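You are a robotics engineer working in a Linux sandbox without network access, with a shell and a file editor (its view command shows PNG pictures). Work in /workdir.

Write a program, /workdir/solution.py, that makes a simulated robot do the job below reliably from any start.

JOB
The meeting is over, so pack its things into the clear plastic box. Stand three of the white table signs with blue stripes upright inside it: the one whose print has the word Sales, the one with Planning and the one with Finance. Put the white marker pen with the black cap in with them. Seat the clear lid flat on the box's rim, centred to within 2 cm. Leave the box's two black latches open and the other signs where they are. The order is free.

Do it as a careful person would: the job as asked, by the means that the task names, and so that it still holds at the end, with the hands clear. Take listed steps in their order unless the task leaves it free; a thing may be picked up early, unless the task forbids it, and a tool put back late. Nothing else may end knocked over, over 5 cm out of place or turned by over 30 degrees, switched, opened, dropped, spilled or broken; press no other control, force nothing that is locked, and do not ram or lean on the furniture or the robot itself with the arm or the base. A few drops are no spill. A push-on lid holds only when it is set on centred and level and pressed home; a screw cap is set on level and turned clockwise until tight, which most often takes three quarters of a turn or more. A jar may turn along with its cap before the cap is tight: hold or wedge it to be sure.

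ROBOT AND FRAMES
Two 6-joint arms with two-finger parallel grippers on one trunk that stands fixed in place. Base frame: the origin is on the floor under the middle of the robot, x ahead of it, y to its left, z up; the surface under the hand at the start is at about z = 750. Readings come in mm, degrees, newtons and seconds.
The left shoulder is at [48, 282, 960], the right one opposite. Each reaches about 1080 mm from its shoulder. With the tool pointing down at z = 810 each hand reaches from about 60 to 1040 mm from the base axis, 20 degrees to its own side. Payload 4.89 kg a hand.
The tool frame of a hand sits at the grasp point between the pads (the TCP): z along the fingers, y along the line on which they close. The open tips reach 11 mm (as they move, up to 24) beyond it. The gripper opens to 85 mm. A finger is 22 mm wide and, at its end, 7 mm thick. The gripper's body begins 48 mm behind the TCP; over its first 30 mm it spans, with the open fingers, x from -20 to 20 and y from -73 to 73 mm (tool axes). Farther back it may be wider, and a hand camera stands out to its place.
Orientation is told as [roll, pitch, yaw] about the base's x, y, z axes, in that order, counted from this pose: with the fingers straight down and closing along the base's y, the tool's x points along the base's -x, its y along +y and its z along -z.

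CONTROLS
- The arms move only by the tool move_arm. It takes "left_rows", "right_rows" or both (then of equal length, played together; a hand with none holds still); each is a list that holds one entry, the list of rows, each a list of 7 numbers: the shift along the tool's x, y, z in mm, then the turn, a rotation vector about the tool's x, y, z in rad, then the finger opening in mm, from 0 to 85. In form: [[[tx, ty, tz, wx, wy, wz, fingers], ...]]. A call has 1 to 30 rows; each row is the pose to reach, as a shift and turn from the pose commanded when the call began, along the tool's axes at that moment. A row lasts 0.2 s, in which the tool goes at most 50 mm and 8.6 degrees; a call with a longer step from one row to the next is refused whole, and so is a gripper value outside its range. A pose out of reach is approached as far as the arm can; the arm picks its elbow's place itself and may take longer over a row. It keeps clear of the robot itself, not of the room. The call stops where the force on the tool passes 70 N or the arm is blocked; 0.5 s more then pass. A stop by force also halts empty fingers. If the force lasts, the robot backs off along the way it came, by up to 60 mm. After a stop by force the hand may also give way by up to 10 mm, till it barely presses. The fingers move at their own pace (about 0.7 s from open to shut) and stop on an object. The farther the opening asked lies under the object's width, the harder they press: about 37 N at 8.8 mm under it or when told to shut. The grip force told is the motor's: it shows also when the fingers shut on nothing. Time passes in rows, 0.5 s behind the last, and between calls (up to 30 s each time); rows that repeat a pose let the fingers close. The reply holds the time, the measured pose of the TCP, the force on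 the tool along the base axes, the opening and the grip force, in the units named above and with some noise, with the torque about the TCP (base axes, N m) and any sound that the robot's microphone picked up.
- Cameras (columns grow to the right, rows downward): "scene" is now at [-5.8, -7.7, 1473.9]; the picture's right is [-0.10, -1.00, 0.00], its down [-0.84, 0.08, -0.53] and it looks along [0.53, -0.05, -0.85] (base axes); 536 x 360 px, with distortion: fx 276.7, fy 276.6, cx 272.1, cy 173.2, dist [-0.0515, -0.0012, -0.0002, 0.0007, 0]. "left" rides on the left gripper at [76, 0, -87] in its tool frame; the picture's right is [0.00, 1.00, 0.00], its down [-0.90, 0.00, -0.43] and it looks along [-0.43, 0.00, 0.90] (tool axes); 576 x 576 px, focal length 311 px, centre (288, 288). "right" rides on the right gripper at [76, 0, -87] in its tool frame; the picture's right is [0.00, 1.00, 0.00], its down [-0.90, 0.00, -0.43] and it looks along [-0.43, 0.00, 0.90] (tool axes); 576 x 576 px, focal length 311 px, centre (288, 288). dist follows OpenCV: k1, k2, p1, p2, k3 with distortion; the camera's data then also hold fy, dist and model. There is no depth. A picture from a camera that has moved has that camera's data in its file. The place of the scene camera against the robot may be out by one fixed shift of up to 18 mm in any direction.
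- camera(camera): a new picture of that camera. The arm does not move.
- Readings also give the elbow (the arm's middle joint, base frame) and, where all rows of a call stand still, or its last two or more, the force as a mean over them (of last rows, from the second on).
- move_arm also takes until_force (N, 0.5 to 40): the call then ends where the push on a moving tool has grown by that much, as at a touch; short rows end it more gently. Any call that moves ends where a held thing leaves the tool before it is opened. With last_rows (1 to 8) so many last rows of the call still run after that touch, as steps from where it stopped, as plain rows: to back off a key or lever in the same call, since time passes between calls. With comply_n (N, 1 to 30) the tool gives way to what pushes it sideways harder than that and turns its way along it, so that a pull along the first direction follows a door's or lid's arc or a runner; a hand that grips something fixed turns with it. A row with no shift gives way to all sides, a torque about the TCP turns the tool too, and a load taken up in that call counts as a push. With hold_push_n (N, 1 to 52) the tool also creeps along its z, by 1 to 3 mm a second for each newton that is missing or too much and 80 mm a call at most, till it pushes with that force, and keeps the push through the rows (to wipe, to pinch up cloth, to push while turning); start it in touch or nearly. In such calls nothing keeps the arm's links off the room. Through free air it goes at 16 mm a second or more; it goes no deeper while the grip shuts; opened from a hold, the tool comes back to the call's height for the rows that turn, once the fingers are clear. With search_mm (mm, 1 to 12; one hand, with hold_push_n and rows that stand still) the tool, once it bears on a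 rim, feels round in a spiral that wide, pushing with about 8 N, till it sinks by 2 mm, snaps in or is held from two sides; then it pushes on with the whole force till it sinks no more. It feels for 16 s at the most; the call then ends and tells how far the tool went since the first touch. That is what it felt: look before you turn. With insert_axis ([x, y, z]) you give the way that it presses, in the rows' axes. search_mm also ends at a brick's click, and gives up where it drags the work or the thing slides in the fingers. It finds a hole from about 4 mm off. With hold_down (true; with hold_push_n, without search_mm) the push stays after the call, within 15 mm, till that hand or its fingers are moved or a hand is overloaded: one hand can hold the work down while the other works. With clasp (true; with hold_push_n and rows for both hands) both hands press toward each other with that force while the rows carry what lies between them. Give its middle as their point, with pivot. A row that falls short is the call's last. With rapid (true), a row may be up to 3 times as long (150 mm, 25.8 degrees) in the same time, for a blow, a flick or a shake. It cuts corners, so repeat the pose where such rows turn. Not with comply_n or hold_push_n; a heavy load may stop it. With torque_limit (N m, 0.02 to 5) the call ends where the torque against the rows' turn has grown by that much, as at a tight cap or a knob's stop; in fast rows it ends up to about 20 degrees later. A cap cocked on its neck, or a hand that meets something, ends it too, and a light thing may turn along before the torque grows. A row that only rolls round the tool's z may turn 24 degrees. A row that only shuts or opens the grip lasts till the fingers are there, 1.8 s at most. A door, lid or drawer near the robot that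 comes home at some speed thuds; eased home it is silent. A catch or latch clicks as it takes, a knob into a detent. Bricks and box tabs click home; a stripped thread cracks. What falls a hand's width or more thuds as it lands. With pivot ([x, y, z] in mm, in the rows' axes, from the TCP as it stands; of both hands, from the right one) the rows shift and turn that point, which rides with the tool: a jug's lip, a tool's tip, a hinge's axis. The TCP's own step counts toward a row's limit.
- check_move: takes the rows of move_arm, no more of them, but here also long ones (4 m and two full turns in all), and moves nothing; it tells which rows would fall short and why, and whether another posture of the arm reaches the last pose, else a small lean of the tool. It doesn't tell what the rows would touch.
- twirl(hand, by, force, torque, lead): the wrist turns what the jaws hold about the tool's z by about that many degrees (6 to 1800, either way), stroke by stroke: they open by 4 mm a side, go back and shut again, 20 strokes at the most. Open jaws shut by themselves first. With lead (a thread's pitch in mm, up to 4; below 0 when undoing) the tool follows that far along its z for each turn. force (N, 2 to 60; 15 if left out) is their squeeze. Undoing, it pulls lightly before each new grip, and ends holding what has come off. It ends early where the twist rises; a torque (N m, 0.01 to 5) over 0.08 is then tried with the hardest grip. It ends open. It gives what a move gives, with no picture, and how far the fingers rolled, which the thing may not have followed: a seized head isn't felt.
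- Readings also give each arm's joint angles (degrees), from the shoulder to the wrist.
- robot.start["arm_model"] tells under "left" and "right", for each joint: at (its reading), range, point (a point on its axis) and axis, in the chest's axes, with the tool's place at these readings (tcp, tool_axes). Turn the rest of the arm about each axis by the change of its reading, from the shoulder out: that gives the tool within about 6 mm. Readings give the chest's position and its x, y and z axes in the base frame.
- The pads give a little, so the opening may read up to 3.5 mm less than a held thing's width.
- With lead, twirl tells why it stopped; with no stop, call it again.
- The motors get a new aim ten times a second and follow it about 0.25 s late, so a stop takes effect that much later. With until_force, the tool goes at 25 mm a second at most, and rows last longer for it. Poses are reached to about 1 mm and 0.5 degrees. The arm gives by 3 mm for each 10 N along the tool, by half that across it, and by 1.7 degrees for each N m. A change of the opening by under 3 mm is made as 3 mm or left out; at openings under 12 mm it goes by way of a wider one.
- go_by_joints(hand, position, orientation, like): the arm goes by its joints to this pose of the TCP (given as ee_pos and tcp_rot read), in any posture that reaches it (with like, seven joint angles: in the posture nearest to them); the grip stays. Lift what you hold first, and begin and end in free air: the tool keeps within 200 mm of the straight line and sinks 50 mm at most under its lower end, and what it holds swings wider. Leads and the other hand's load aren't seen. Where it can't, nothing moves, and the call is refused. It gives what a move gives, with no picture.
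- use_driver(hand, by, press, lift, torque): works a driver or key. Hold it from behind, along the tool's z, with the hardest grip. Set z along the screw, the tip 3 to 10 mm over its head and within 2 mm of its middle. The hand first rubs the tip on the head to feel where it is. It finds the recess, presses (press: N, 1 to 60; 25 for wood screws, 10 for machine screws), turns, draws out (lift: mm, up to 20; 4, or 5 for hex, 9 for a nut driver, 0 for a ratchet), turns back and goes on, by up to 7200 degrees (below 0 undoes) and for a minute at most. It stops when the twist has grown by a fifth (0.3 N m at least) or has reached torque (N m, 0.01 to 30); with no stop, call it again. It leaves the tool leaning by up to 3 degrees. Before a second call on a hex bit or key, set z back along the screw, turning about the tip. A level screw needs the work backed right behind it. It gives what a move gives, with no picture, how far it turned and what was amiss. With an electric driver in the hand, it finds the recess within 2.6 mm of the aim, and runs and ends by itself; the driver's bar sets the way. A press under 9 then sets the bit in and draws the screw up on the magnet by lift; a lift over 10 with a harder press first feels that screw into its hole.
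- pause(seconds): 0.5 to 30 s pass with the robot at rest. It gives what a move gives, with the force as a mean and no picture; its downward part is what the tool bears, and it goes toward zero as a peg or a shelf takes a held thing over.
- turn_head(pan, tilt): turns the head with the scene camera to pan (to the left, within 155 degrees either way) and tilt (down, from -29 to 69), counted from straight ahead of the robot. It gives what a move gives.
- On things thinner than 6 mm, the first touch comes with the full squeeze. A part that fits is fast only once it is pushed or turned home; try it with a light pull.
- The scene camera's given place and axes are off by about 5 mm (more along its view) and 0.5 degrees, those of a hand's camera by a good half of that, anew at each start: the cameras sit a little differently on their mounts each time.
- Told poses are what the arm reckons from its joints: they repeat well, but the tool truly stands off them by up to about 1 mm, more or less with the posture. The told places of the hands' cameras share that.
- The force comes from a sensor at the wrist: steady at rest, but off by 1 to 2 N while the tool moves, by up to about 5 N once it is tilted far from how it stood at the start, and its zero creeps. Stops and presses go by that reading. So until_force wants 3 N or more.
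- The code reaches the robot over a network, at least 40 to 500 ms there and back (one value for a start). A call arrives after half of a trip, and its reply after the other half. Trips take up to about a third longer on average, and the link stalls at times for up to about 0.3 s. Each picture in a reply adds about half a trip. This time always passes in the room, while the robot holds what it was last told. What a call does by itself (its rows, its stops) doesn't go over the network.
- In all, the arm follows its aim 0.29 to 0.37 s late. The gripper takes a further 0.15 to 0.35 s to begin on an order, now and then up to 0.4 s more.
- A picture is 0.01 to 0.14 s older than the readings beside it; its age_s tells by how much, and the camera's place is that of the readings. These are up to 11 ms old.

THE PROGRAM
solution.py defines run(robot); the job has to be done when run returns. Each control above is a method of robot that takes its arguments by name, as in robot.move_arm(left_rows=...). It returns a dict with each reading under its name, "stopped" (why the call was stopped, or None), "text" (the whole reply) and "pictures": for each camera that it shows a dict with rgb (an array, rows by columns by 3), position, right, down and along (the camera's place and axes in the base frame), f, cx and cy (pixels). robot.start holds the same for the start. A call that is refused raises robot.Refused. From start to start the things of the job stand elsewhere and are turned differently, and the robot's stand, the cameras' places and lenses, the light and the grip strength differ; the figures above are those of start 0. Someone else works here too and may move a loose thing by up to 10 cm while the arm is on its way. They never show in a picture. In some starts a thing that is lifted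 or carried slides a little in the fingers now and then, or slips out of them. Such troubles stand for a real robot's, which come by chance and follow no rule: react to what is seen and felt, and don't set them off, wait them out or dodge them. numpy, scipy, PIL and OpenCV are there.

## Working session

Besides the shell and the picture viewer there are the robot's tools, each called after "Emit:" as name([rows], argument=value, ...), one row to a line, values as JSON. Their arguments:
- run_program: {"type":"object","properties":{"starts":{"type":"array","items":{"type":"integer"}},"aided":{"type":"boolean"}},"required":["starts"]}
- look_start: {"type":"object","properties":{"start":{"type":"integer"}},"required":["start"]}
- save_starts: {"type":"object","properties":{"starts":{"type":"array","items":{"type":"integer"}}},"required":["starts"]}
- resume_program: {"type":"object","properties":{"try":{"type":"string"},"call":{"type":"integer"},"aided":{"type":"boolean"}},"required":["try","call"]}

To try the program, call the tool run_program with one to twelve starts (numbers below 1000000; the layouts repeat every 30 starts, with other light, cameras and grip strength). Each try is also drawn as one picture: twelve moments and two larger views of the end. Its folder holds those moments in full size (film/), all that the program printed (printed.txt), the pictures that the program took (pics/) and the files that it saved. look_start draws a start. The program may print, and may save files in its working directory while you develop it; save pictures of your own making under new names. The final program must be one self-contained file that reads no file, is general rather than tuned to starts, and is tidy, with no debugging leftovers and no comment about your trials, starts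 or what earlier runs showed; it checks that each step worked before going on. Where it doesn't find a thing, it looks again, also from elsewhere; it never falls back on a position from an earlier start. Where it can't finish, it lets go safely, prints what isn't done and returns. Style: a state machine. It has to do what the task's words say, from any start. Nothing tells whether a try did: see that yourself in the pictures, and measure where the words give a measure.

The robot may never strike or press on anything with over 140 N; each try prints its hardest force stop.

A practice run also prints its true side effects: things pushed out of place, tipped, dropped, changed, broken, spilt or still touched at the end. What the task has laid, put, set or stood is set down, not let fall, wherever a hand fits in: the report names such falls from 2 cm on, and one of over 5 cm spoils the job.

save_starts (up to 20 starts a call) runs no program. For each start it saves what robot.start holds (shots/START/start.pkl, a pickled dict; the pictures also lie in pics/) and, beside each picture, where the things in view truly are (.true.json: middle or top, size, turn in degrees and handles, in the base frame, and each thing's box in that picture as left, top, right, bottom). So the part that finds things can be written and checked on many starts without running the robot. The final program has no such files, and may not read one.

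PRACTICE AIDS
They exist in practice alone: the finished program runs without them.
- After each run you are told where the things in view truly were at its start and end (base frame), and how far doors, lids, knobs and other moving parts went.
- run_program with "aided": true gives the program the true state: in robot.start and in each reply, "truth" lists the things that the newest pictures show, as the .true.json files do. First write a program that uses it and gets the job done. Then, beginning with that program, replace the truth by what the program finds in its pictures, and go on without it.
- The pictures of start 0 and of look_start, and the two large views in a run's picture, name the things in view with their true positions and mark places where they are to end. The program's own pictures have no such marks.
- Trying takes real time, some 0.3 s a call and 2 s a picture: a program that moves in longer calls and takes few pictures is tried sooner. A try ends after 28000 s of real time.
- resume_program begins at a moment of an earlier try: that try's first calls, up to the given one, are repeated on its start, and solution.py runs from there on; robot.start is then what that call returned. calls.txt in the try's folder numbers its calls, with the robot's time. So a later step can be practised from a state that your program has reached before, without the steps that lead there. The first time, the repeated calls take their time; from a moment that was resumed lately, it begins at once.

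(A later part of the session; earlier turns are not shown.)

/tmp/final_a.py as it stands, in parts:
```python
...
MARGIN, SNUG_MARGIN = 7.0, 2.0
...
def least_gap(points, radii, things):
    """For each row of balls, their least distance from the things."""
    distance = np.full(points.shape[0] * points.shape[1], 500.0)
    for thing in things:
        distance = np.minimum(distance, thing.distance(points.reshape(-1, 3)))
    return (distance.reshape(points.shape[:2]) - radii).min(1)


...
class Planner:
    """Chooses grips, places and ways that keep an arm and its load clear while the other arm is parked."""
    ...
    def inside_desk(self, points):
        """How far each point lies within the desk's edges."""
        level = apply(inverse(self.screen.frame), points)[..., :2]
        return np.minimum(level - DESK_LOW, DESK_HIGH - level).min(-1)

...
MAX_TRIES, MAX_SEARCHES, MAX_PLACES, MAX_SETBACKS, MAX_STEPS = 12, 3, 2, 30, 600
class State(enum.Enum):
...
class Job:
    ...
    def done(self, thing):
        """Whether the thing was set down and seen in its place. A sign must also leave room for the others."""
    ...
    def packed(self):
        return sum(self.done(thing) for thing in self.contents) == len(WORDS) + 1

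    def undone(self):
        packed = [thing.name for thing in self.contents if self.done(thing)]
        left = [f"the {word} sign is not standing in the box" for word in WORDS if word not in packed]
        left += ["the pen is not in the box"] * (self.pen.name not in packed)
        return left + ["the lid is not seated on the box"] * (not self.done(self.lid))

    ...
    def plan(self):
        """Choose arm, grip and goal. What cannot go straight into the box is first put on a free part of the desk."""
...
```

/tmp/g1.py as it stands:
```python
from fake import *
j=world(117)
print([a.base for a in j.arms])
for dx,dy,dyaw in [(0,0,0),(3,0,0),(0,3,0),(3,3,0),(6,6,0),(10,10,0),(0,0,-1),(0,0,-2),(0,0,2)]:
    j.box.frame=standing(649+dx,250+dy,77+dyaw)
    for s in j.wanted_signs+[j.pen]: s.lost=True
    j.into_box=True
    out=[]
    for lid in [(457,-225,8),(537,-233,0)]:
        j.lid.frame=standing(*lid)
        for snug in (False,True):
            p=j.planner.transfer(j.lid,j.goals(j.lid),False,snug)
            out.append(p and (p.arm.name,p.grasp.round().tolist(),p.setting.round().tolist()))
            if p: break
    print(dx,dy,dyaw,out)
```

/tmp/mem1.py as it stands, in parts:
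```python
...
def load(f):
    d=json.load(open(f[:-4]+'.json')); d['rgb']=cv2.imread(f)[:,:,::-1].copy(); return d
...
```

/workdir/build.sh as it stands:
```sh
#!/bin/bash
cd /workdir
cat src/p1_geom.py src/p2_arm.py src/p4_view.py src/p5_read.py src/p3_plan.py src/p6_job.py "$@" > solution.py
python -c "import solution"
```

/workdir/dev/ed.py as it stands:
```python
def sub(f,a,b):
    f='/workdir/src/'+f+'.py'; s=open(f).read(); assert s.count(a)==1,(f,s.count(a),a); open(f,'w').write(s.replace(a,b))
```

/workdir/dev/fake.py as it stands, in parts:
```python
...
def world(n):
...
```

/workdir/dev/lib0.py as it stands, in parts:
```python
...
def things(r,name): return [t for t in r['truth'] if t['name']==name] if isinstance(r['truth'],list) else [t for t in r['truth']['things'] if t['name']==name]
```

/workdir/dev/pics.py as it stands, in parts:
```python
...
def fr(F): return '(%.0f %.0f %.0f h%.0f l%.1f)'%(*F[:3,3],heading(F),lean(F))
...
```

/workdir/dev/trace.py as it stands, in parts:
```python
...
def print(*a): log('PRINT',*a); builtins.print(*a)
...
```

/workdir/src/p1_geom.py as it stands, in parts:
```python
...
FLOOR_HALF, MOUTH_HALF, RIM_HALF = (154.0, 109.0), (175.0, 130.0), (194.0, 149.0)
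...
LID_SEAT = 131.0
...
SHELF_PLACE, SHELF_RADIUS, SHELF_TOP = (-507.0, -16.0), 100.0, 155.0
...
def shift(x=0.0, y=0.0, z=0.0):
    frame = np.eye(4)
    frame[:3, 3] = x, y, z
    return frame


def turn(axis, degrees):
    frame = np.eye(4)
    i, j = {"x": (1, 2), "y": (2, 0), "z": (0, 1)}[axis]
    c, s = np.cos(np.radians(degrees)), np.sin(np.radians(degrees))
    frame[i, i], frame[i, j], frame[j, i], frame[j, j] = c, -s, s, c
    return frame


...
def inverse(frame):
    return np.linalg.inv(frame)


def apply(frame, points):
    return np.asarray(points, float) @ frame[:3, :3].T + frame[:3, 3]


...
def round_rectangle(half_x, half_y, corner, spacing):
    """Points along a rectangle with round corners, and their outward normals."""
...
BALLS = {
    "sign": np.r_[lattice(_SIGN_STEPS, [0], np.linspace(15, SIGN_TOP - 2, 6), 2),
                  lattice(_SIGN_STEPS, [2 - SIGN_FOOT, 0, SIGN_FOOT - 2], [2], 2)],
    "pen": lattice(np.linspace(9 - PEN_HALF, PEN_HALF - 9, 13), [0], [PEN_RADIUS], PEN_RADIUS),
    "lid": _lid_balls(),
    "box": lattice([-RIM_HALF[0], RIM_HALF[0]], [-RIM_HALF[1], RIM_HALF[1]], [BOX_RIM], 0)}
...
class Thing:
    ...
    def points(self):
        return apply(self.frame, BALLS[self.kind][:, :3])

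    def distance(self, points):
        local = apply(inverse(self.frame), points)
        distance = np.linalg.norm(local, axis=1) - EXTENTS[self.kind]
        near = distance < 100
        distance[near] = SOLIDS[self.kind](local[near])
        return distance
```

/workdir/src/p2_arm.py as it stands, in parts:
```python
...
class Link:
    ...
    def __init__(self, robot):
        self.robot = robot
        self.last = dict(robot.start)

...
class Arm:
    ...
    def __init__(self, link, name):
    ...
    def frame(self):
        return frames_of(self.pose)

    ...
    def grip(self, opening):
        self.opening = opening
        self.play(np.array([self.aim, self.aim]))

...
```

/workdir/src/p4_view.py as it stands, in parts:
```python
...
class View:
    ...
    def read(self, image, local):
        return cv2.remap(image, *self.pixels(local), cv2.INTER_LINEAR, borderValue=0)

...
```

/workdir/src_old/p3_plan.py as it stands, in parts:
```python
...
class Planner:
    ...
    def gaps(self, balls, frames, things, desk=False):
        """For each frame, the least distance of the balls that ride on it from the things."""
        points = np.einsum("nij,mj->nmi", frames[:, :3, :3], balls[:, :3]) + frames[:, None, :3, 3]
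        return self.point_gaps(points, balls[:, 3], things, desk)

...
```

```bash
cd /workdir && cp -r src /tmp/src_final_a && cat > /tmp/h1.py <<'E'
from fake import *
import multiprocessing as mp, sys
def outline(t):
    if t.kind=='box':
        e=round_rectangle(194,149,35,15)[0]
        return apply(t.frame,np.r_[np.c_[e,np.full(len(e),133.)],np.c_[e*[.82,.76],np.full(len(e),5.)],np.c_[e*[.9,.88],np.full(len(e),100.)],[(s*222,y,108) for s in(-1,1) for y in(-62,0,62)]])
    return t.points()
def free(j,t,gap):
    P=outline(t)
    for o in j.things:
        if o is t or o.kind=='stand': continue
        rad=0 if t.kind=='box' else BALLS[t.kind][:,3]
        if (o.distance(P)-rad).min()<(gap if o.kind!='screen' else -1): return False
        if t.kind=='box' and o.kind in('sign','pen','lid'):
            l=apply(inverse(t.frame),o.points())
            if (np.abs(l[:,:2])<FLOOR_HALF).all(1).any(): return False
    return j.planner.inside_desk(P).min()>-5
def trial(a):
    n,seed,mode=a
    rng=np.random.default_rng(seed*100+n); j=world(n); note=''
    if mode!='none':
        c={'box':[j.box],'lid':[j.lid],'sign':j.wanted_signs,'pen':[j.pen]}[mode]; t=c[rng.integers(len(c))]; F=t.frame.copy()
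        for k in range(60):
            d=rng.uniform(30,100); b=rng.uniform(0,2*np.pi)
            t.frame=shift(d*np.cos(b),d*np.sin(b))@F@turn('z',rng.uniform(-20,20))
            if free(j,t,6): break
        else: t.frame=F
        note='%s %s'%(t.name,fr(t.frame))
    for t in j.things:
        if t.kind in('box','lid','sign','pen','screen'):
            t.frame=shift(*rng.normal(0,1.5,2))@t.frame@turn('z',rng.normal(0,.3))
    j.things[5].frame=j.screen.frame@shift(*SHELF_PLACE)
    seq=[]
    for step in range(40):
        todo=[j.lid] if j.packed() else [t for t in j.contents if not j.done(t)]
        todo=[t for t in todo if t.tries<MAX_TRIES]
        if not j.undone() or not todo: break
        j.subject=t=min(todo,key=j.rank)
        if j.plan() is State.APPROACH:
            p=j.transfer; t.frame=p.goal; t.placed=True
            seq.append(t.name[:3]+('' if j.into_box else '>desk')+('(snug)' if p.opening<p.grip.opening else ''))
        else: seq.append(t.name[:3]+'-none')
    return n,seed,mode,note,seq,j.undone()
if __name__=='__main__':
    seeds=range(int(sys.argv[2])); jobs=[(n,s,m) for m in sys.argv[1].split(',') for n in range(30) for s in seeds]
    bad=0
    with mp.Pool(os.cpu_count()) as pool:
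        for r in pool.imap(trial,jobs):
            if len(r[4])!=5 or r[5]: print(r[:4],' '.join(r[4]),'FAIL' if r[5] else '',flush=True)
            bad+=bool(r[5])
    print('failed',bad,'of',len(jobs))
E
nproc; export OMP_NUM_THREADS=1 OPENBLAS_NUM_THREADS=1; time ./py /tmp/h1.py none 3
```

```text
2
(27, 2, 'none', '') pen Sal Fin Pla lid>desk lid>desk lid>desk lid>desk lid>desk lid>desk lid>desk lid>desk lid>desk lid>desk lid>desk lid>desk FAIL
failed 1 of 90
real	3m7.773s
user	6m0.479s
sys	0m7.415s
```

```bash
cd /workdir && cat dev/ed.py && cat > /tmp/h2.py <<'E'
from ed import sub
sub('p3_plan','''    def __init__(self, arms, things, screen):
        self.arms, self.things, self.screen = arms, things, screen
''','''    def __init__(self, arms, things, screen, box):
        self.arms, self.things, self.screen, self.box = arms, things, screen, box
''')
sub('p3_plan','''    def clearance(self, arm, poses, opening, target=None, hold=None):
''','''    def leeway(self, load):
        """How much nearer than usual the load may come to the screen: the lid has to go where the box stands."""
        if load.kind != "lid" or self.box.lost:
            return 0.0
        balls = BALLS["lid"]
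        over_box = apply(self.box.frame @ shift(z=LID_SEAT + LID_HOVER), balls[:, :3])
        return max(0.0, MARGIN + 3 - least_gap(over_box[None], balls[:, 3], [self.screen])[0])

    def clearance(self, arm, poses, opening, target=None, hold=None):
''')
sub('p3_plan','''            gaps.append(least_gap(points, load[:, 3], others))
''','''            gaps.append(least_gap(points, load[:, 3], [other for other in others if other is not self.screen]))
            gaps.append(least_gap(points, load[:, 3], [self.screen]) + self.leeway(target))
''')
sub('p3_plan','''LID_ROLL = 16.0
''','''LID_ROLL, LID_HOVER = 16.0, 30.0
''')
sub('p3_plan','''z=30 if thing.kind == "lid"''','''z=LID_HOVER if thing.kind == "lid"''')
sub('p6_job','''Planner(self.arms, self.things, self.screen)''','''Planner(self.arms, self.things, self.screen, self.box)''')
E
./py /tmp/h2.py; diff -r src /tmp/src_final_a
```

```text
def sub(f,a,b):
    f='/workdir/src/'+f+'.py'; s=open(f).read(); assert s.count(a)==1,(f,s.count(a),a); open(f,'w').write(s.replace(a,b))
diff -r src/p3_plan.py /tmp/src_final_a/p3_plan.py
14c14
< LID_ROLL, LID_HOVER = 16.0, 30.0
---
> LID_ROLL = 16.0
117,118c117,118
<     def __init__(self, arms, things, screen, box):
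<         self.arms, self.things, self.screen, self.box = arms, things, screen, box
---
>     def __init__(self, arms, things, screen):
>         self.arms, self.things, self.screen = arms, things, screen
129,136d128
<     def leeway(self, load):
<         """How much nearer than usual the load may come to the screen: the lid has to go where the box stands."""
<         if load.kind != "lid" or self.box.lost:
<             return 0.0
<         balls = BALLS["lid"]
<         over_box = apply(self.box.frame @ shift(z=LID_SEAT + LID_HOVER), balls[:, :3])
<         return max(0.0, MARGIN + 3 - least_gap(over_box[None], balls[:, 3], [self.screen])[0])
< 
163,164c155
<             gaps.append(least_gap(points, load[:, 3], [other for other in others if other is not self.screen]))
<             gaps.append(least_gap(points, load[:, 3], [self.screen]) + self.leeway(target))
---
>             gaps.append(least_gap(points, load[:, 3], others))
261c252
<         low = moved(poses, z=LID_HOVER if thing.kind == "lid" else 12 * grip.by_foot)
---
>         low = moved(poses, z=30 if thing.kind == "lid" else 12 * grip.by_foot)
diff -r src/p6_job.py /tmp/src_final_a/p6_job.py
45c45
<         self.planner = Planner(self.arms, self.things, self.screen, self.box)
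---
>         self.planner = Planner(self.arms, self.things, self.screen)
```

```bash
cd /workdir && export OMP_NUM_THREADS=1 OPENBLAS_NUM_THREADS=1; ./py /tmp/g1.py; time ./py /tmp/h1.py box 7
```

```text
[array([ 59.9, 420. , 960. ]), array([  59.9, -420. ,  960. ])]
0 0 0 [('right', [437.0, -84.0, 777.0, -16.0, -0.0, 8.0], [510.0, 282.0, 908.0, -16.0, -0.0, 77.0]), ('right', [537.0, -91.0, 777.0, -16.0, -0.0, 0.0], [510.0, 282.0, 908.0, -16.0, -0.0, 77.0])]
3 0 0 [('right', [437.0, -84.0, 777.0, -16.0, -0.0, 8.0], [513.0, 282.0, 908.0, -16.0, -0.0, 77.0]), ('right', [537.0, -91.0, 777.0, -16.0, -0.0, 0.0], [513.0, 282.0, 908.0, -16.0, -0.0, 77.0])]
0 3 0 [('right', [437.0, -84.0, 777.0, -16.0, -0.0, 8.0], [510.0, 285.0, 908.0, -16.0, -0.0, 77.0]), ('right', [537.0, -91.0, 777.0, -16.0, -0.0, 0.0], [510.0, 285.0, 908.0, -16.0, -0.0, 77.0])]
3 3 0 [('right', [437.0, -84.0, 777.0, -16.0, -0.0, 8.0], [513.0, 285.0, 908.0, -16.0, -0.0, 77.0]), ('right', [537.0, -91.0, 777.0, -16.0, -0.0, 0.0], [513.0, 285.0, 908.0, -16.0, -0.0, 77.0])]
6 6 0 [('right', [437.0, -84.0, 777.0, -16.0, -0.0, 8.0], [516.0, 288.0, 908.0, -16.0, -0.0, 77.0]), ('right', [537.0, -91.0, 777.0, -16.0, -0.0, 0.0], [516.0, 288.0, 908.0, -16.0, -0.0, 77.0])]
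10 10 0 [('right', [437.0, -84.0, 777.0, -16.0, -0.0, 8.0], [520.0, 292.0, 908.0, -16.0, -0.0, 77.0]), ('right', [537.0, -91.0, 777.0, -16.0, -0.0, 0.0], [520.0, 292.0, 908.0, -16.0, -0.0, 77.0])]
0 0 -1 [('right', [437.0, -84.0, 777.0, -16.0, -0.0, 8.0], [511.0, 284.0, 908.0, -16.0, -0.0, 76.0]), ('right', [537.0, -91.0, 777.0, -16.0, -0.0, 0.0], [511.0, 284.0, 908.0, -16.0, -0.0, 76.0])]
0 0 -2 [('right', [437.0, -84.0, 777.0, -16.0, -0.0, 8.0], [512.0, 287.0, 908.0, -16.0, -0.0, 75.0]), ('right', [537.0, -91.0, 777.0, -16.0, -0.0, 0.0], [512.0, 287.0, 908.0, -16.0, -0.0, 75.0])]
0 0 2 [('right', [437.0, -84.0, 777.0, -16.0, -0.0, 8.0], [509.0, 277.0, 908.0, -16.0, -0.0, 79.0]), ('right', [537.0, -91.0, 777.0, -16.0, -0.0, 0.0], [509.0, 277.0, 908.0, -16.0, -0.0, 79.0])]
(1, 0, 'box', 'box (533 264 750 h80 l0.0)') pen-none pen-none Sal Pla Fin pen-none FAIL
(1, 1, 'box', 'box (546 291 750 h89 l0.0)') pen-none pen-none Sal Pla Fin pen-none FAIL
(2, 0, 'box', 'box (595 284 750 h-76 l0.0)') pen-none pen-none Sal Pla Fin pen-none FAIL
(2, 2, 'box', 'box (558 257 750 h-76 l0.0)') pen-none pen-none Sal Pla Fin pen-none FAIL
(2, 5, 'box', 'box (580 266 750 h-76 l0.0)') pen-none pen-none Sal Pla Fin pen-none FAIL
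(8, 0, 'box', 'box (605 239 750 h97 l0.0)') pen>desk pen Sal Pla Fin lid 
(9, 4, 'box', 'box (576 201 750 h87 l0.0)') pen>desk pen Sal Pla Fin lid 
(10, 3, 'box', 'box (567 299 750 h-99 l0.0)') pen>desk pen Sal Pla Fin lid 
(12, 3, 'box', 'box (575 173 750 h-87 l0.0)') Fin pen>desk pen Sal Pla lid 
(15, 6, 'box', 'box (519 273 750 h-100 l0.0)') pen-none pen-none Sal Pla Fin pen-none FAIL
(17, 3, 'box', 'box (594 313 750 h-70 l0.0)') pen>desk pen Sal Pla Fin lid 
(17, 4, 'box', 'box (526 182 750 h-105 l0.0)') Fin-none Fin-none pen Sal Pla Fin-none FAIL
(19, 6, 'box', 'box (437 107 750 h105 l0.0)') Fin pen Sal Pla lid>desk lid>desk lid>desk lid>desk lid>desk lid>desk lid>desk lid>desk lid>desk lid>desk lid>desk lid>desk FAIL
(21, 1, 'box', 'box (527 285 750 h-78 l0.0)') pen-none pen-none Sal(snug) Pla Fin pen-none FAIL
(21, 2, 'box', 'box (544 276 750 h-75 l0.0)') pen-none pen-none Sal-none Pla Fin Sal-none pen-none Sal-none FAIL
(21, 4, 'box', 'box (561 255 750 h-100 l0.0)') pen>desk pen Sal(snug) Pla Fin lid 
(21, 5, 'box', 'box (543 299 750 h-92 l0.0)') pen-none pen-none Sal(snug) Pla Fin pen-none FAIL
(23, 1, 'box', 'box (678 356 750 h100 l0.0)') pen>desk pen Sal Pla Fin lid 
(23, 2, 'box', 'box (616 312 750 h94 l0.0)') pen>desk pen Sal Pla Fin lid 
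(24, 4, 'box', 'box (617 303 750 h-98 l0.0)') pen>desk pen Sal Pla Fin lid 
(28, 3, 'box', 'box (490 227 750 h-80 l0.0)') Fin pen-none pen-none Sal Pla pen-none FAIL
failed 12 of 210
real	8m56.833s
user	17m18.041s
sys	0m20.438s
```

```bash
cd /workdir && cat > /tmp/h3.py <<'E'
import glob,pickle,numpy as np,re
# true jumps of things between the program's looks, in aided tries
for d in sorted(glob.glob('runs/0[2-4]*/sights.pkl')):
    try: S=pickle.load(open(d,'rb'))
    except Exception as e: continue
    if not S or not S[0]['truth']: continue
    log=open(d.replace('sights.pkl','log.txt')).read()
    takes=[(int(m.group(1)),m.group(2)) for m in re.finditer(r'#(\d+)-\d+ t\d+ cpu[\d.]+ PLAN (\w+)',log)]
    last={}
    for s in S:
        for t in s['truth']:
            if t['name'] in('clear storage box','marker pen','clear box lid'):
                c=np.array(t['centre']); k=t['name']
                if k in last and np.linalg.norm(c-last[k][1])>25:
                    nm={'marker pen':'pen','clear box lid':'lid'}.get(k)
                    if not any(w==nm and n<s['n']-3 for n,w in takes): print(d.split('/')[1],k,last[k][0],last[k][1],s['n'],c)
                last[k]=(s['n'],c)
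E
python /tmp/h3.py; ls runs/0[2-4]*/sights.pkl | wc -l; grep -h "sight" runs/03[6-9]*/log.txt runs/04[1-5]*/log.txt | awk '{for(i=1;i<=NF;i++) if($i=="moved" && $(i+1)>25) print}' | head -40
```

```text
021_start22 clear storage box 351 [653. 119. 822.] 360 [622. 119. 822.]
036_start4 clear storage box 229 [538. 161. 822.] 237 [559. 178. 822.]
040_start81 clear box lid 518 [ 453. -279.  758.] 539 [ 465. -322.  758.]
121
    sight #340 Sales ok str 0.43 share 1.00 moved 59.2 leg 0.40 [0.7  0.71 0.83] (569 223 754 h84 l0.0)
    sight #39  ok str 0.71 share 1.00 moved 76.2 leg 0.67 [0.57 0.56 0.6 ] (671 918 750 h114 l0.0)
    sight #223 Sales ok str 0.70 share 1.00 moved 42.7 leg 0.77 [0.94 0.7  0.62] (527 122 754 h96 l0.0)
    sight #237 box ok str 0.62 share 0.80 moved 50.3  (560 179 750 h114 l0.0)
    sight #254 Sales ok str 0.66 share 1.00 moved 51.3 leg 0.60 [0.91 0.7  0.64] (541 145 754 h78 l0.0)
    sight #39  ok str 0.70 share 1.00 moved 80.6 leg 0.66 [0.58 0.58 0.62] (670 920 750 h114 l0.0)
    sight #221 Sales ok str 0.37 share 1.00 moved 25.2 leg 0.92 [0.88 0.62 0.59] (783 -75 842 h-159 l71.5)
    sight #39  ok str 0.60 share 1.00 moved 36.1 leg 0.69 [0.59 0.59 0.63] (701 599 750 h104 l0.0)
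    sight #84 box ok str 0.92 share 1.00 moved 88.0  (536 162 750 h109 l0.0)
    sight #131 Sales ok str 0.57 share 0.95 moved 46.2 leg 0.42 [0.85 0.72 0.66] (690 -299 750 h83 l0.0)
    sight #189 Finance ok str 0.65 share 1.00 moved 91.6 leg 0.53 [0.68 0.6  0.95] (261 203 750 h77 l0.0)
    sight #194 Sales ok str 0.72 share 1.00 moved 45.8 leg 0.65 [0.93 0.71 0.63] (690 -299 750 h83 l0.0)
    sight #261 lid ok str 0.61 share 0.60 moved 59.4  (403 -275 750 h8 l0.0)
    sight #264 lid ok str 0.83 share 0.86 moved 59.3  (403 -275 750 h8 l0.0)
    sight #61 pen ok str 0.72 share 0.98 moved 84.8  (470 482 750 h1 l0.0)
    sight #64 pen ok str 0.85 share 1.00 moved 85.7  (469 482 750 h-1 l0.0)
    sight #76 box ok str 0.42 share 0.38 moved 105.7  (520 172 750 h91 l0.0)
    sight #99 Sales ok str 0.44 share 0.73 moved 96.4 leg 0.38 [0.87 0.71 0.66] (689 -397 750 h92 l0.0)
    sight #106 Planning ok str 0.46 share 0.83 moved 44.9 leg 0.45 [0.7  0.64 0.68] (540 -564 750 h161 l0.0)
    sight #141 Sales ok str 0.72 share 1.00 moved 99.0 leg 0.58 [0.93 0.69 0.63] (689 -399 750 h92 l0.0)
    sight #153 box ok str 0.60 share 0.63 moved 72.0  (519 174 750 h91 l0.0)
    sight #177 Planning ok str 0.65 share 1.00 moved 57.4 leg 0.62 [0.7  0.95 0.68] (522 -558 750 h161 l0.0)
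    sight #232 lid ok str 0.84 share 0.98 moved 50.9  (415 -243 750 h8 l0.0)
    sight #61 pen ok str 0.39 share 0.62 moved 60.2  (517 430 750 h-1 l0.0)
    sight #64 pen ok str 0.90 share 1.00 moved 61.3  (519 430 750 h-1 l0.0)
    sight #96 Sales ok str 0.37 share 0.80 moved 43.3 leg 0.32 [0.69 0.67 0.61] (766 -370 750 h72 l0.0)
    sight #116 Sales ok str 0.59 share 0.87 moved 76.6 leg 0.64 [0.94 0.7  0.64] (776 -338 750 h72 l0.0)
    sight #143 Finance ok str 0.62 share 0.96 moved 101.1 leg 0.52 [0.68 0.6  0.95] (337 203 750 h170 l0.0)
    sight #158 box ok str 0.64 share 0.70 moved 68.5  (628 130 750 h84 l0.0)
    sight #162 box ok str 0.64 share 0.78 moved 95.5  (628 129 750 h84 l0.0)
    sight #188 Planning ok str 0.74 share 1.00 moved 68.5 leg 0.65 [0.67 0.95 0.62] (329 -632 750 h142 l0.0)
    sight #61 pen ok str 0.83 share 1.00 moved 44.5  (568 429 750 h-1 l0.0)
    sight #64 pen ok str 0.88 share 1.00 moved 44.4  (567 430 750 h-0 l0.0)
    sight #132 Planning ok str 0.75 share 0.99 moved 55.2 leg 0.66 [0.7  0.95 0.64] (604 -711 750 h67 l0.0)
    sight #159 Finance ok str 0.71 share 1.00 moved 87.8 leg 0.69 [0.69 0.62 0.94] (400 1 750 h73 l0.0)
    sight #229 lid ok str 0.45 share 0.58 moved 29.7  (495 -293 750 h8 l0.0)
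    sight #232 lid ok str 0.74 share 0.81 moved 45.1  (478 -295 750 h8 l0.0)
    sight #261 box ok str 0.73 share 0.85 moved 115.0  (617 120 750 h91 l0.0)
    sight #264 lid ok str 0.71 share 0.96 moved 96.2  (689 126 894 h81 l0.9)
    sight #306 box ok str 0.72 share 0.95 moved 71.7  (618 120 750 h91 l0.0)
```

```bash
cd /workdir && export OMP_NUM_THREADS=1 OPENBLAS_NUM_THREADS=1; time ./py /tmp/h1.py lid,sign,pen 2
```

```text
(2, 1, 'pen', 'pen (532 459 750 h13 l0.0)') pen-none pen-none Sal Pla Fin pen-none FAIL
(5, 0, 'pen', 'pen (498 399 750 h1 l0.0)') pen-none pen-none Sal Pla Fin pen-none FAIL
(9, 1, 'pen', 'pen (554 373 750 h10 l0.0)') pen-none pen-none Sal Pla Fin pen-none FAIL
(13, 0, 'pen', 'pen (573 359 750 h12 l0.0)') pen>desk pen Sal Pla Fin lid 
(15, 0, 'pen', 'pen (549 408 750 h-6 l0.0)') pen-none pen-none Sal Pla Fin pen-none FAIL
(19, 1, 'pen', 'pen (456 334 750 h13 l0.0)') pen>desk(snug) pen Sal Pla Fin lid 
(24, 1, 'pen', 'pen (586 447 750 h19 l0.0)') pen>desk pen Sal Pla Fin lid 
(28, 0, 'pen', 'pen (584 371 750 h11 l0.0)') pen>desk pen Sal Pla Fin lid 
failed 4 of 180
real	7m41.721s
user	14m41.866s
sys	0m18.970s
```

```bash
cd /workdir && cat > /tmp/h4.py <<'E'
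import glob,pickle,numpy as np,re,json
for d in sorted(glob.glob('runs/0[1-4]*/sights.pkl')):
    try: S=pickle.load(open(d,'rb'))
    except Exception as e: continue
    if not S or not S[0]['truth']: continue
    n=int(d.split('start')[1].split('/')[0])
    T=[]
    for f in glob.glob(f'shots/{n%30}/**/*.true.json',recursive=True):
        x=json.load(open(f)); T+=x if isinstance(x,list) else x.get('things',x)
    log=open(d.replace('sights.pkl','log.txt')).read()
    if 'SURVEY' not in log: continue
    first=[int(m.group(1)) for m in re.finditer(r'#(\d+)-\d+ t\d+.* TAKE (?:Sales|Planning|Finance)? ?->',log)]
    seen=set()
    for s in S:
        for t in s['truth']:
            if t['name']=='table sign' and abs(t['centre'][2]-804)<2 and t['centre'][1]<560:
                c=np.array(t['centre']); e=min(np.linalg.norm(c-o['centre']) for o in T if o['name']=='table sign')
                key=tuple((c/10).round())
                if e>12 and key not in seen:
                    seen.add(key); print(d.split('/')[1],s['n'],c,round(e),'setbacks',log.count('Setback'),'desk',log.count("'DESK'"))
E
python /tmp/h4.py | head -50
```

```text
020_start11 312 [ 388. -530.  804.] 63 setbacks 4 desk 1
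020_start3 186 [ 543. -466.  804.] 146 setbacks 2 desk 1
021_start22 245 [ 640. -641.  804.] 169 setbacks 4 desk 2
027_start18 132 [383. 238. 804.] 19 setbacks 1 desk 0
027_start24 106 [ 793. -166.  804.] 38 setbacks 1 desk 0
027_start26 181 [ 443. -602.  804.] 33 setbacks 1 desk 1
034_start0 250 [446. 549. 804.] 520 setbacks 3 desk 6
034_start1 140 [692. -76. 804.] 250 setbacks 7 desk 8
034_start1 301 [587. -99. 804.] 294 setbacks 7 desk 8
034_start1 351 [494. 533. 804.] 434 setbacks 7 desk 8
034_start4 242 [390. 452. 804.] 281 setbacks 10 desk 7
034_start4 275 [301. 152. 804.] 64 setbacks 10 desk 7
034_start4 336 [289. 152. 804.] 57 setbacks 10 desk 7
034_start4 436 [ 540. -567.  804.] 73 setbacks 10 desk 7
034_start5 323 [ 446. -573.  804.] 77 setbacks 13 desk 17
034_start5 454 [ 494. -573.  804.] 31 setbacks 13 desk 17
034_start6 303 [388. -82. 804.] 291 setbacks 3 desk 6
034_start6 375 [ 475. -622.  804.] 145 setbacks 3 desk 6
034_start7 136 [ 809. -124.  804.] 18 setbacks 5 desk 2
034_start7 315 [ 637. -570.  804.] 145 setbacks 5 desk 2
035_start29 108 [ 800. -237.  804.] 44 setbacks 1 desk 0
035_start34 221 [437. 454. 804.] 307 setbacks 2 desk 1
035_start35 159 [ 545. -576.  804.] 28 setbacks 2 desk 1
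035_start36 106 [ 752. -340.  804.] 24 setbacks 1 desk 0
035_start37 108 [ 771. -181.  804.] 62 setbacks 2 desk 0
036_start0 191 [487. 559. 804.] 537 setbacks 3 desk 1
036_start1 158 [653. -47. 804.] 294 setbacks 31 desk 4
036_start1 302 [ 592. -101.  804.] 289 setbacks 31 desk 4
036_start4 277 [391. 453. 804.] 283 setbacks 3 desk 12
036_start5 155 [393. 510. 804.] 366 setbacks 3 desk 2
036_start5 293 [644. 445. 804.] 473 setbacks 3 desk 2
036_start6 179 [ 635. -633.  804.] 305 setbacks 3 desk 2
036_start6 281 [ 393. -633.  804.] 63 setbacks 3 desk 2
036_start7 295 [ 810. -130.  804.] 13 setbacks 4 desk 1
036_start7 376 [ 537. -629.  804.] 107 setbacks 4 desk 1
036_start7 412 [413. -27. 804.] 30 setbacks 4 desk 1
037_start48 192 [ 487. -632.  804.] 134 setbacks 13 desk 1
038_start43 148 [442. 462. 804.] 298 setbacks 2 desk 2
038_start43 231 [ 491. -631.  804.] 64 setbacks 2 desk 2
038_start60 167 [ 565. -474.  804.] 43 setbacks 2 desk 0
038_start60 196 [ 564. -475.  804.] 42 setbacks 2 desk 0
039_start66 216 [ 387. -631.  804.] 57 setbacks 1 desk 0
040_start70 293 [ 691. -107.  804.] 146 setbacks 31 desk 0
040_start70 328 [342. 134. 804.] 53 setbacks 31 desk 0
040_start70 371 [ 537. -465.  804.] 25 setbacks 31 desk 0
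040_start70 474 [340. 109. 804.] 60 setbacks 31 desk 0
040_start70 839 [339.  96. 804.] 67 setbacks 31 desk 0
040_start70 882 [ 540. -466.  804.] 26 setbacks 31 desk 0
040_start70 1194 [348. 135. 804.] 59 setbacks 31 desk 0
040_start72 318 [ 639. -630.  804.] 53 setbacks 31 desk 0
```

```bash
cd /workdir && ./build.sh && md5sum solution.py && awk 'length>120' solution.py | wc -l && cp solution.py /tmp/final_b.py
```

```text
29a208f8e7f5c35e7ac050cbe42f9de5  solution.py
0
```

Emit:
run_program(starts=[117])

```text
start 117: the program ran to its end; ended at 508 s after 245 calls; force stops 0; side effects: none; picture: runs/048_start117/film.png
truly, at the start (base frame, mm): table sign middle [724.0, -183.0, 804.0], turned 92.0 degrees; storage box top [648.0, 250.0, 754.0], turned 78.0 degrees; table sign middle [288.0, -524.0, 804.0], turned -98.0 degrees; table sign middle [324.0, 290.0, 804.0], turned 72.0 degrees; marker pen middle [508.0, 530.0, 759.0], turned -90.0 degrees; clear box lid middle [457.0, -225.0, 758.0], turned 8.0 degrees; rim of the clear storage box top [648.0, 250.0, 881.0], turned 78.0 degrees; right latch of the clear box middle [693.0, 453.0, 860.0], turned to 158.0 degrees (shut 0.0, open 158.0); left latch of the clear box middle [603.0, 47.0, 860.0], turned to 158.0 degrees (shut 0.0, open 158.0); clear storage box middle [648.0, 250.0, 822.0], turned 78.0 degrees; black marker pen cap middle [561.0, 530.0, 760.0], turned -90.0 degrees; power bank middle [846.0, -391.0, 917.0], turned -133.0 degrees; earbud case lid middle [796.0, -461.0, 937.0], turned to -0.0 degrees (shut 0.0, open 100.0)
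truly, at the end (base frame, mm): table sign middle [646.0, 274.0, 808.0], turned 77.0 degrees; storage box top [642.0, 253.0, 754.0], turned 77.0 degrees; table sign middle [586.0, 304.0, 808.0], turned -102.0 degrees; table sign middle [712.0, 273.0, 808.0], turned 78.0 degrees; marker pen middle [612.0, 165.0, 764.0], turned -103.0 degrees; clear box lid middle [644.0, 254.0, 889.0], turned 77.0 degrees; rim of the clear storage box top [642.0, 253.0, 881.0], turned 77.0 degrees; right latch of the clear box middle [687.0, 456.0, 860.0], turned to 158.0 degrees (shut 0.0, open 158.0)
truly, parts that move: right latch of the clear box turns from 0 (shut) to 158 (open) degrees: 158 at the start, 158 to 158 on the way, 158 at the end; left latch of the clear box turns from 0 (shut) to 158 (open) degrees: 158 at the start, 158 to 158 on the way, 158 at the end; earbud case lid turns from 0 (shut) to 100 (open) degrees: -0 at the start, -0 to -0 on the way, -0 at the end; canister flap turns from 0 (shut) to 130 (open) degrees: -0 at the start, -0 to -0 on the way, -0 at the end; right cable flap turns from 0 (shut) to 100 (open) degrees: -0 at the start, -0 to -0 on the way, -0 at the end; drawer key turns from 0 (shut) to 90 (open) degrees: 90 at the start, 90 to 90 on the way, 90 at the end; right pedestal top drawer slides from 0 (shut) to 360 (open) mm: 0 at the start, 0 to 0 on the way, 0 at the end
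Setback in TAKE: the Planning slipped out of the fingers
All is packed and the lid is seated.
```

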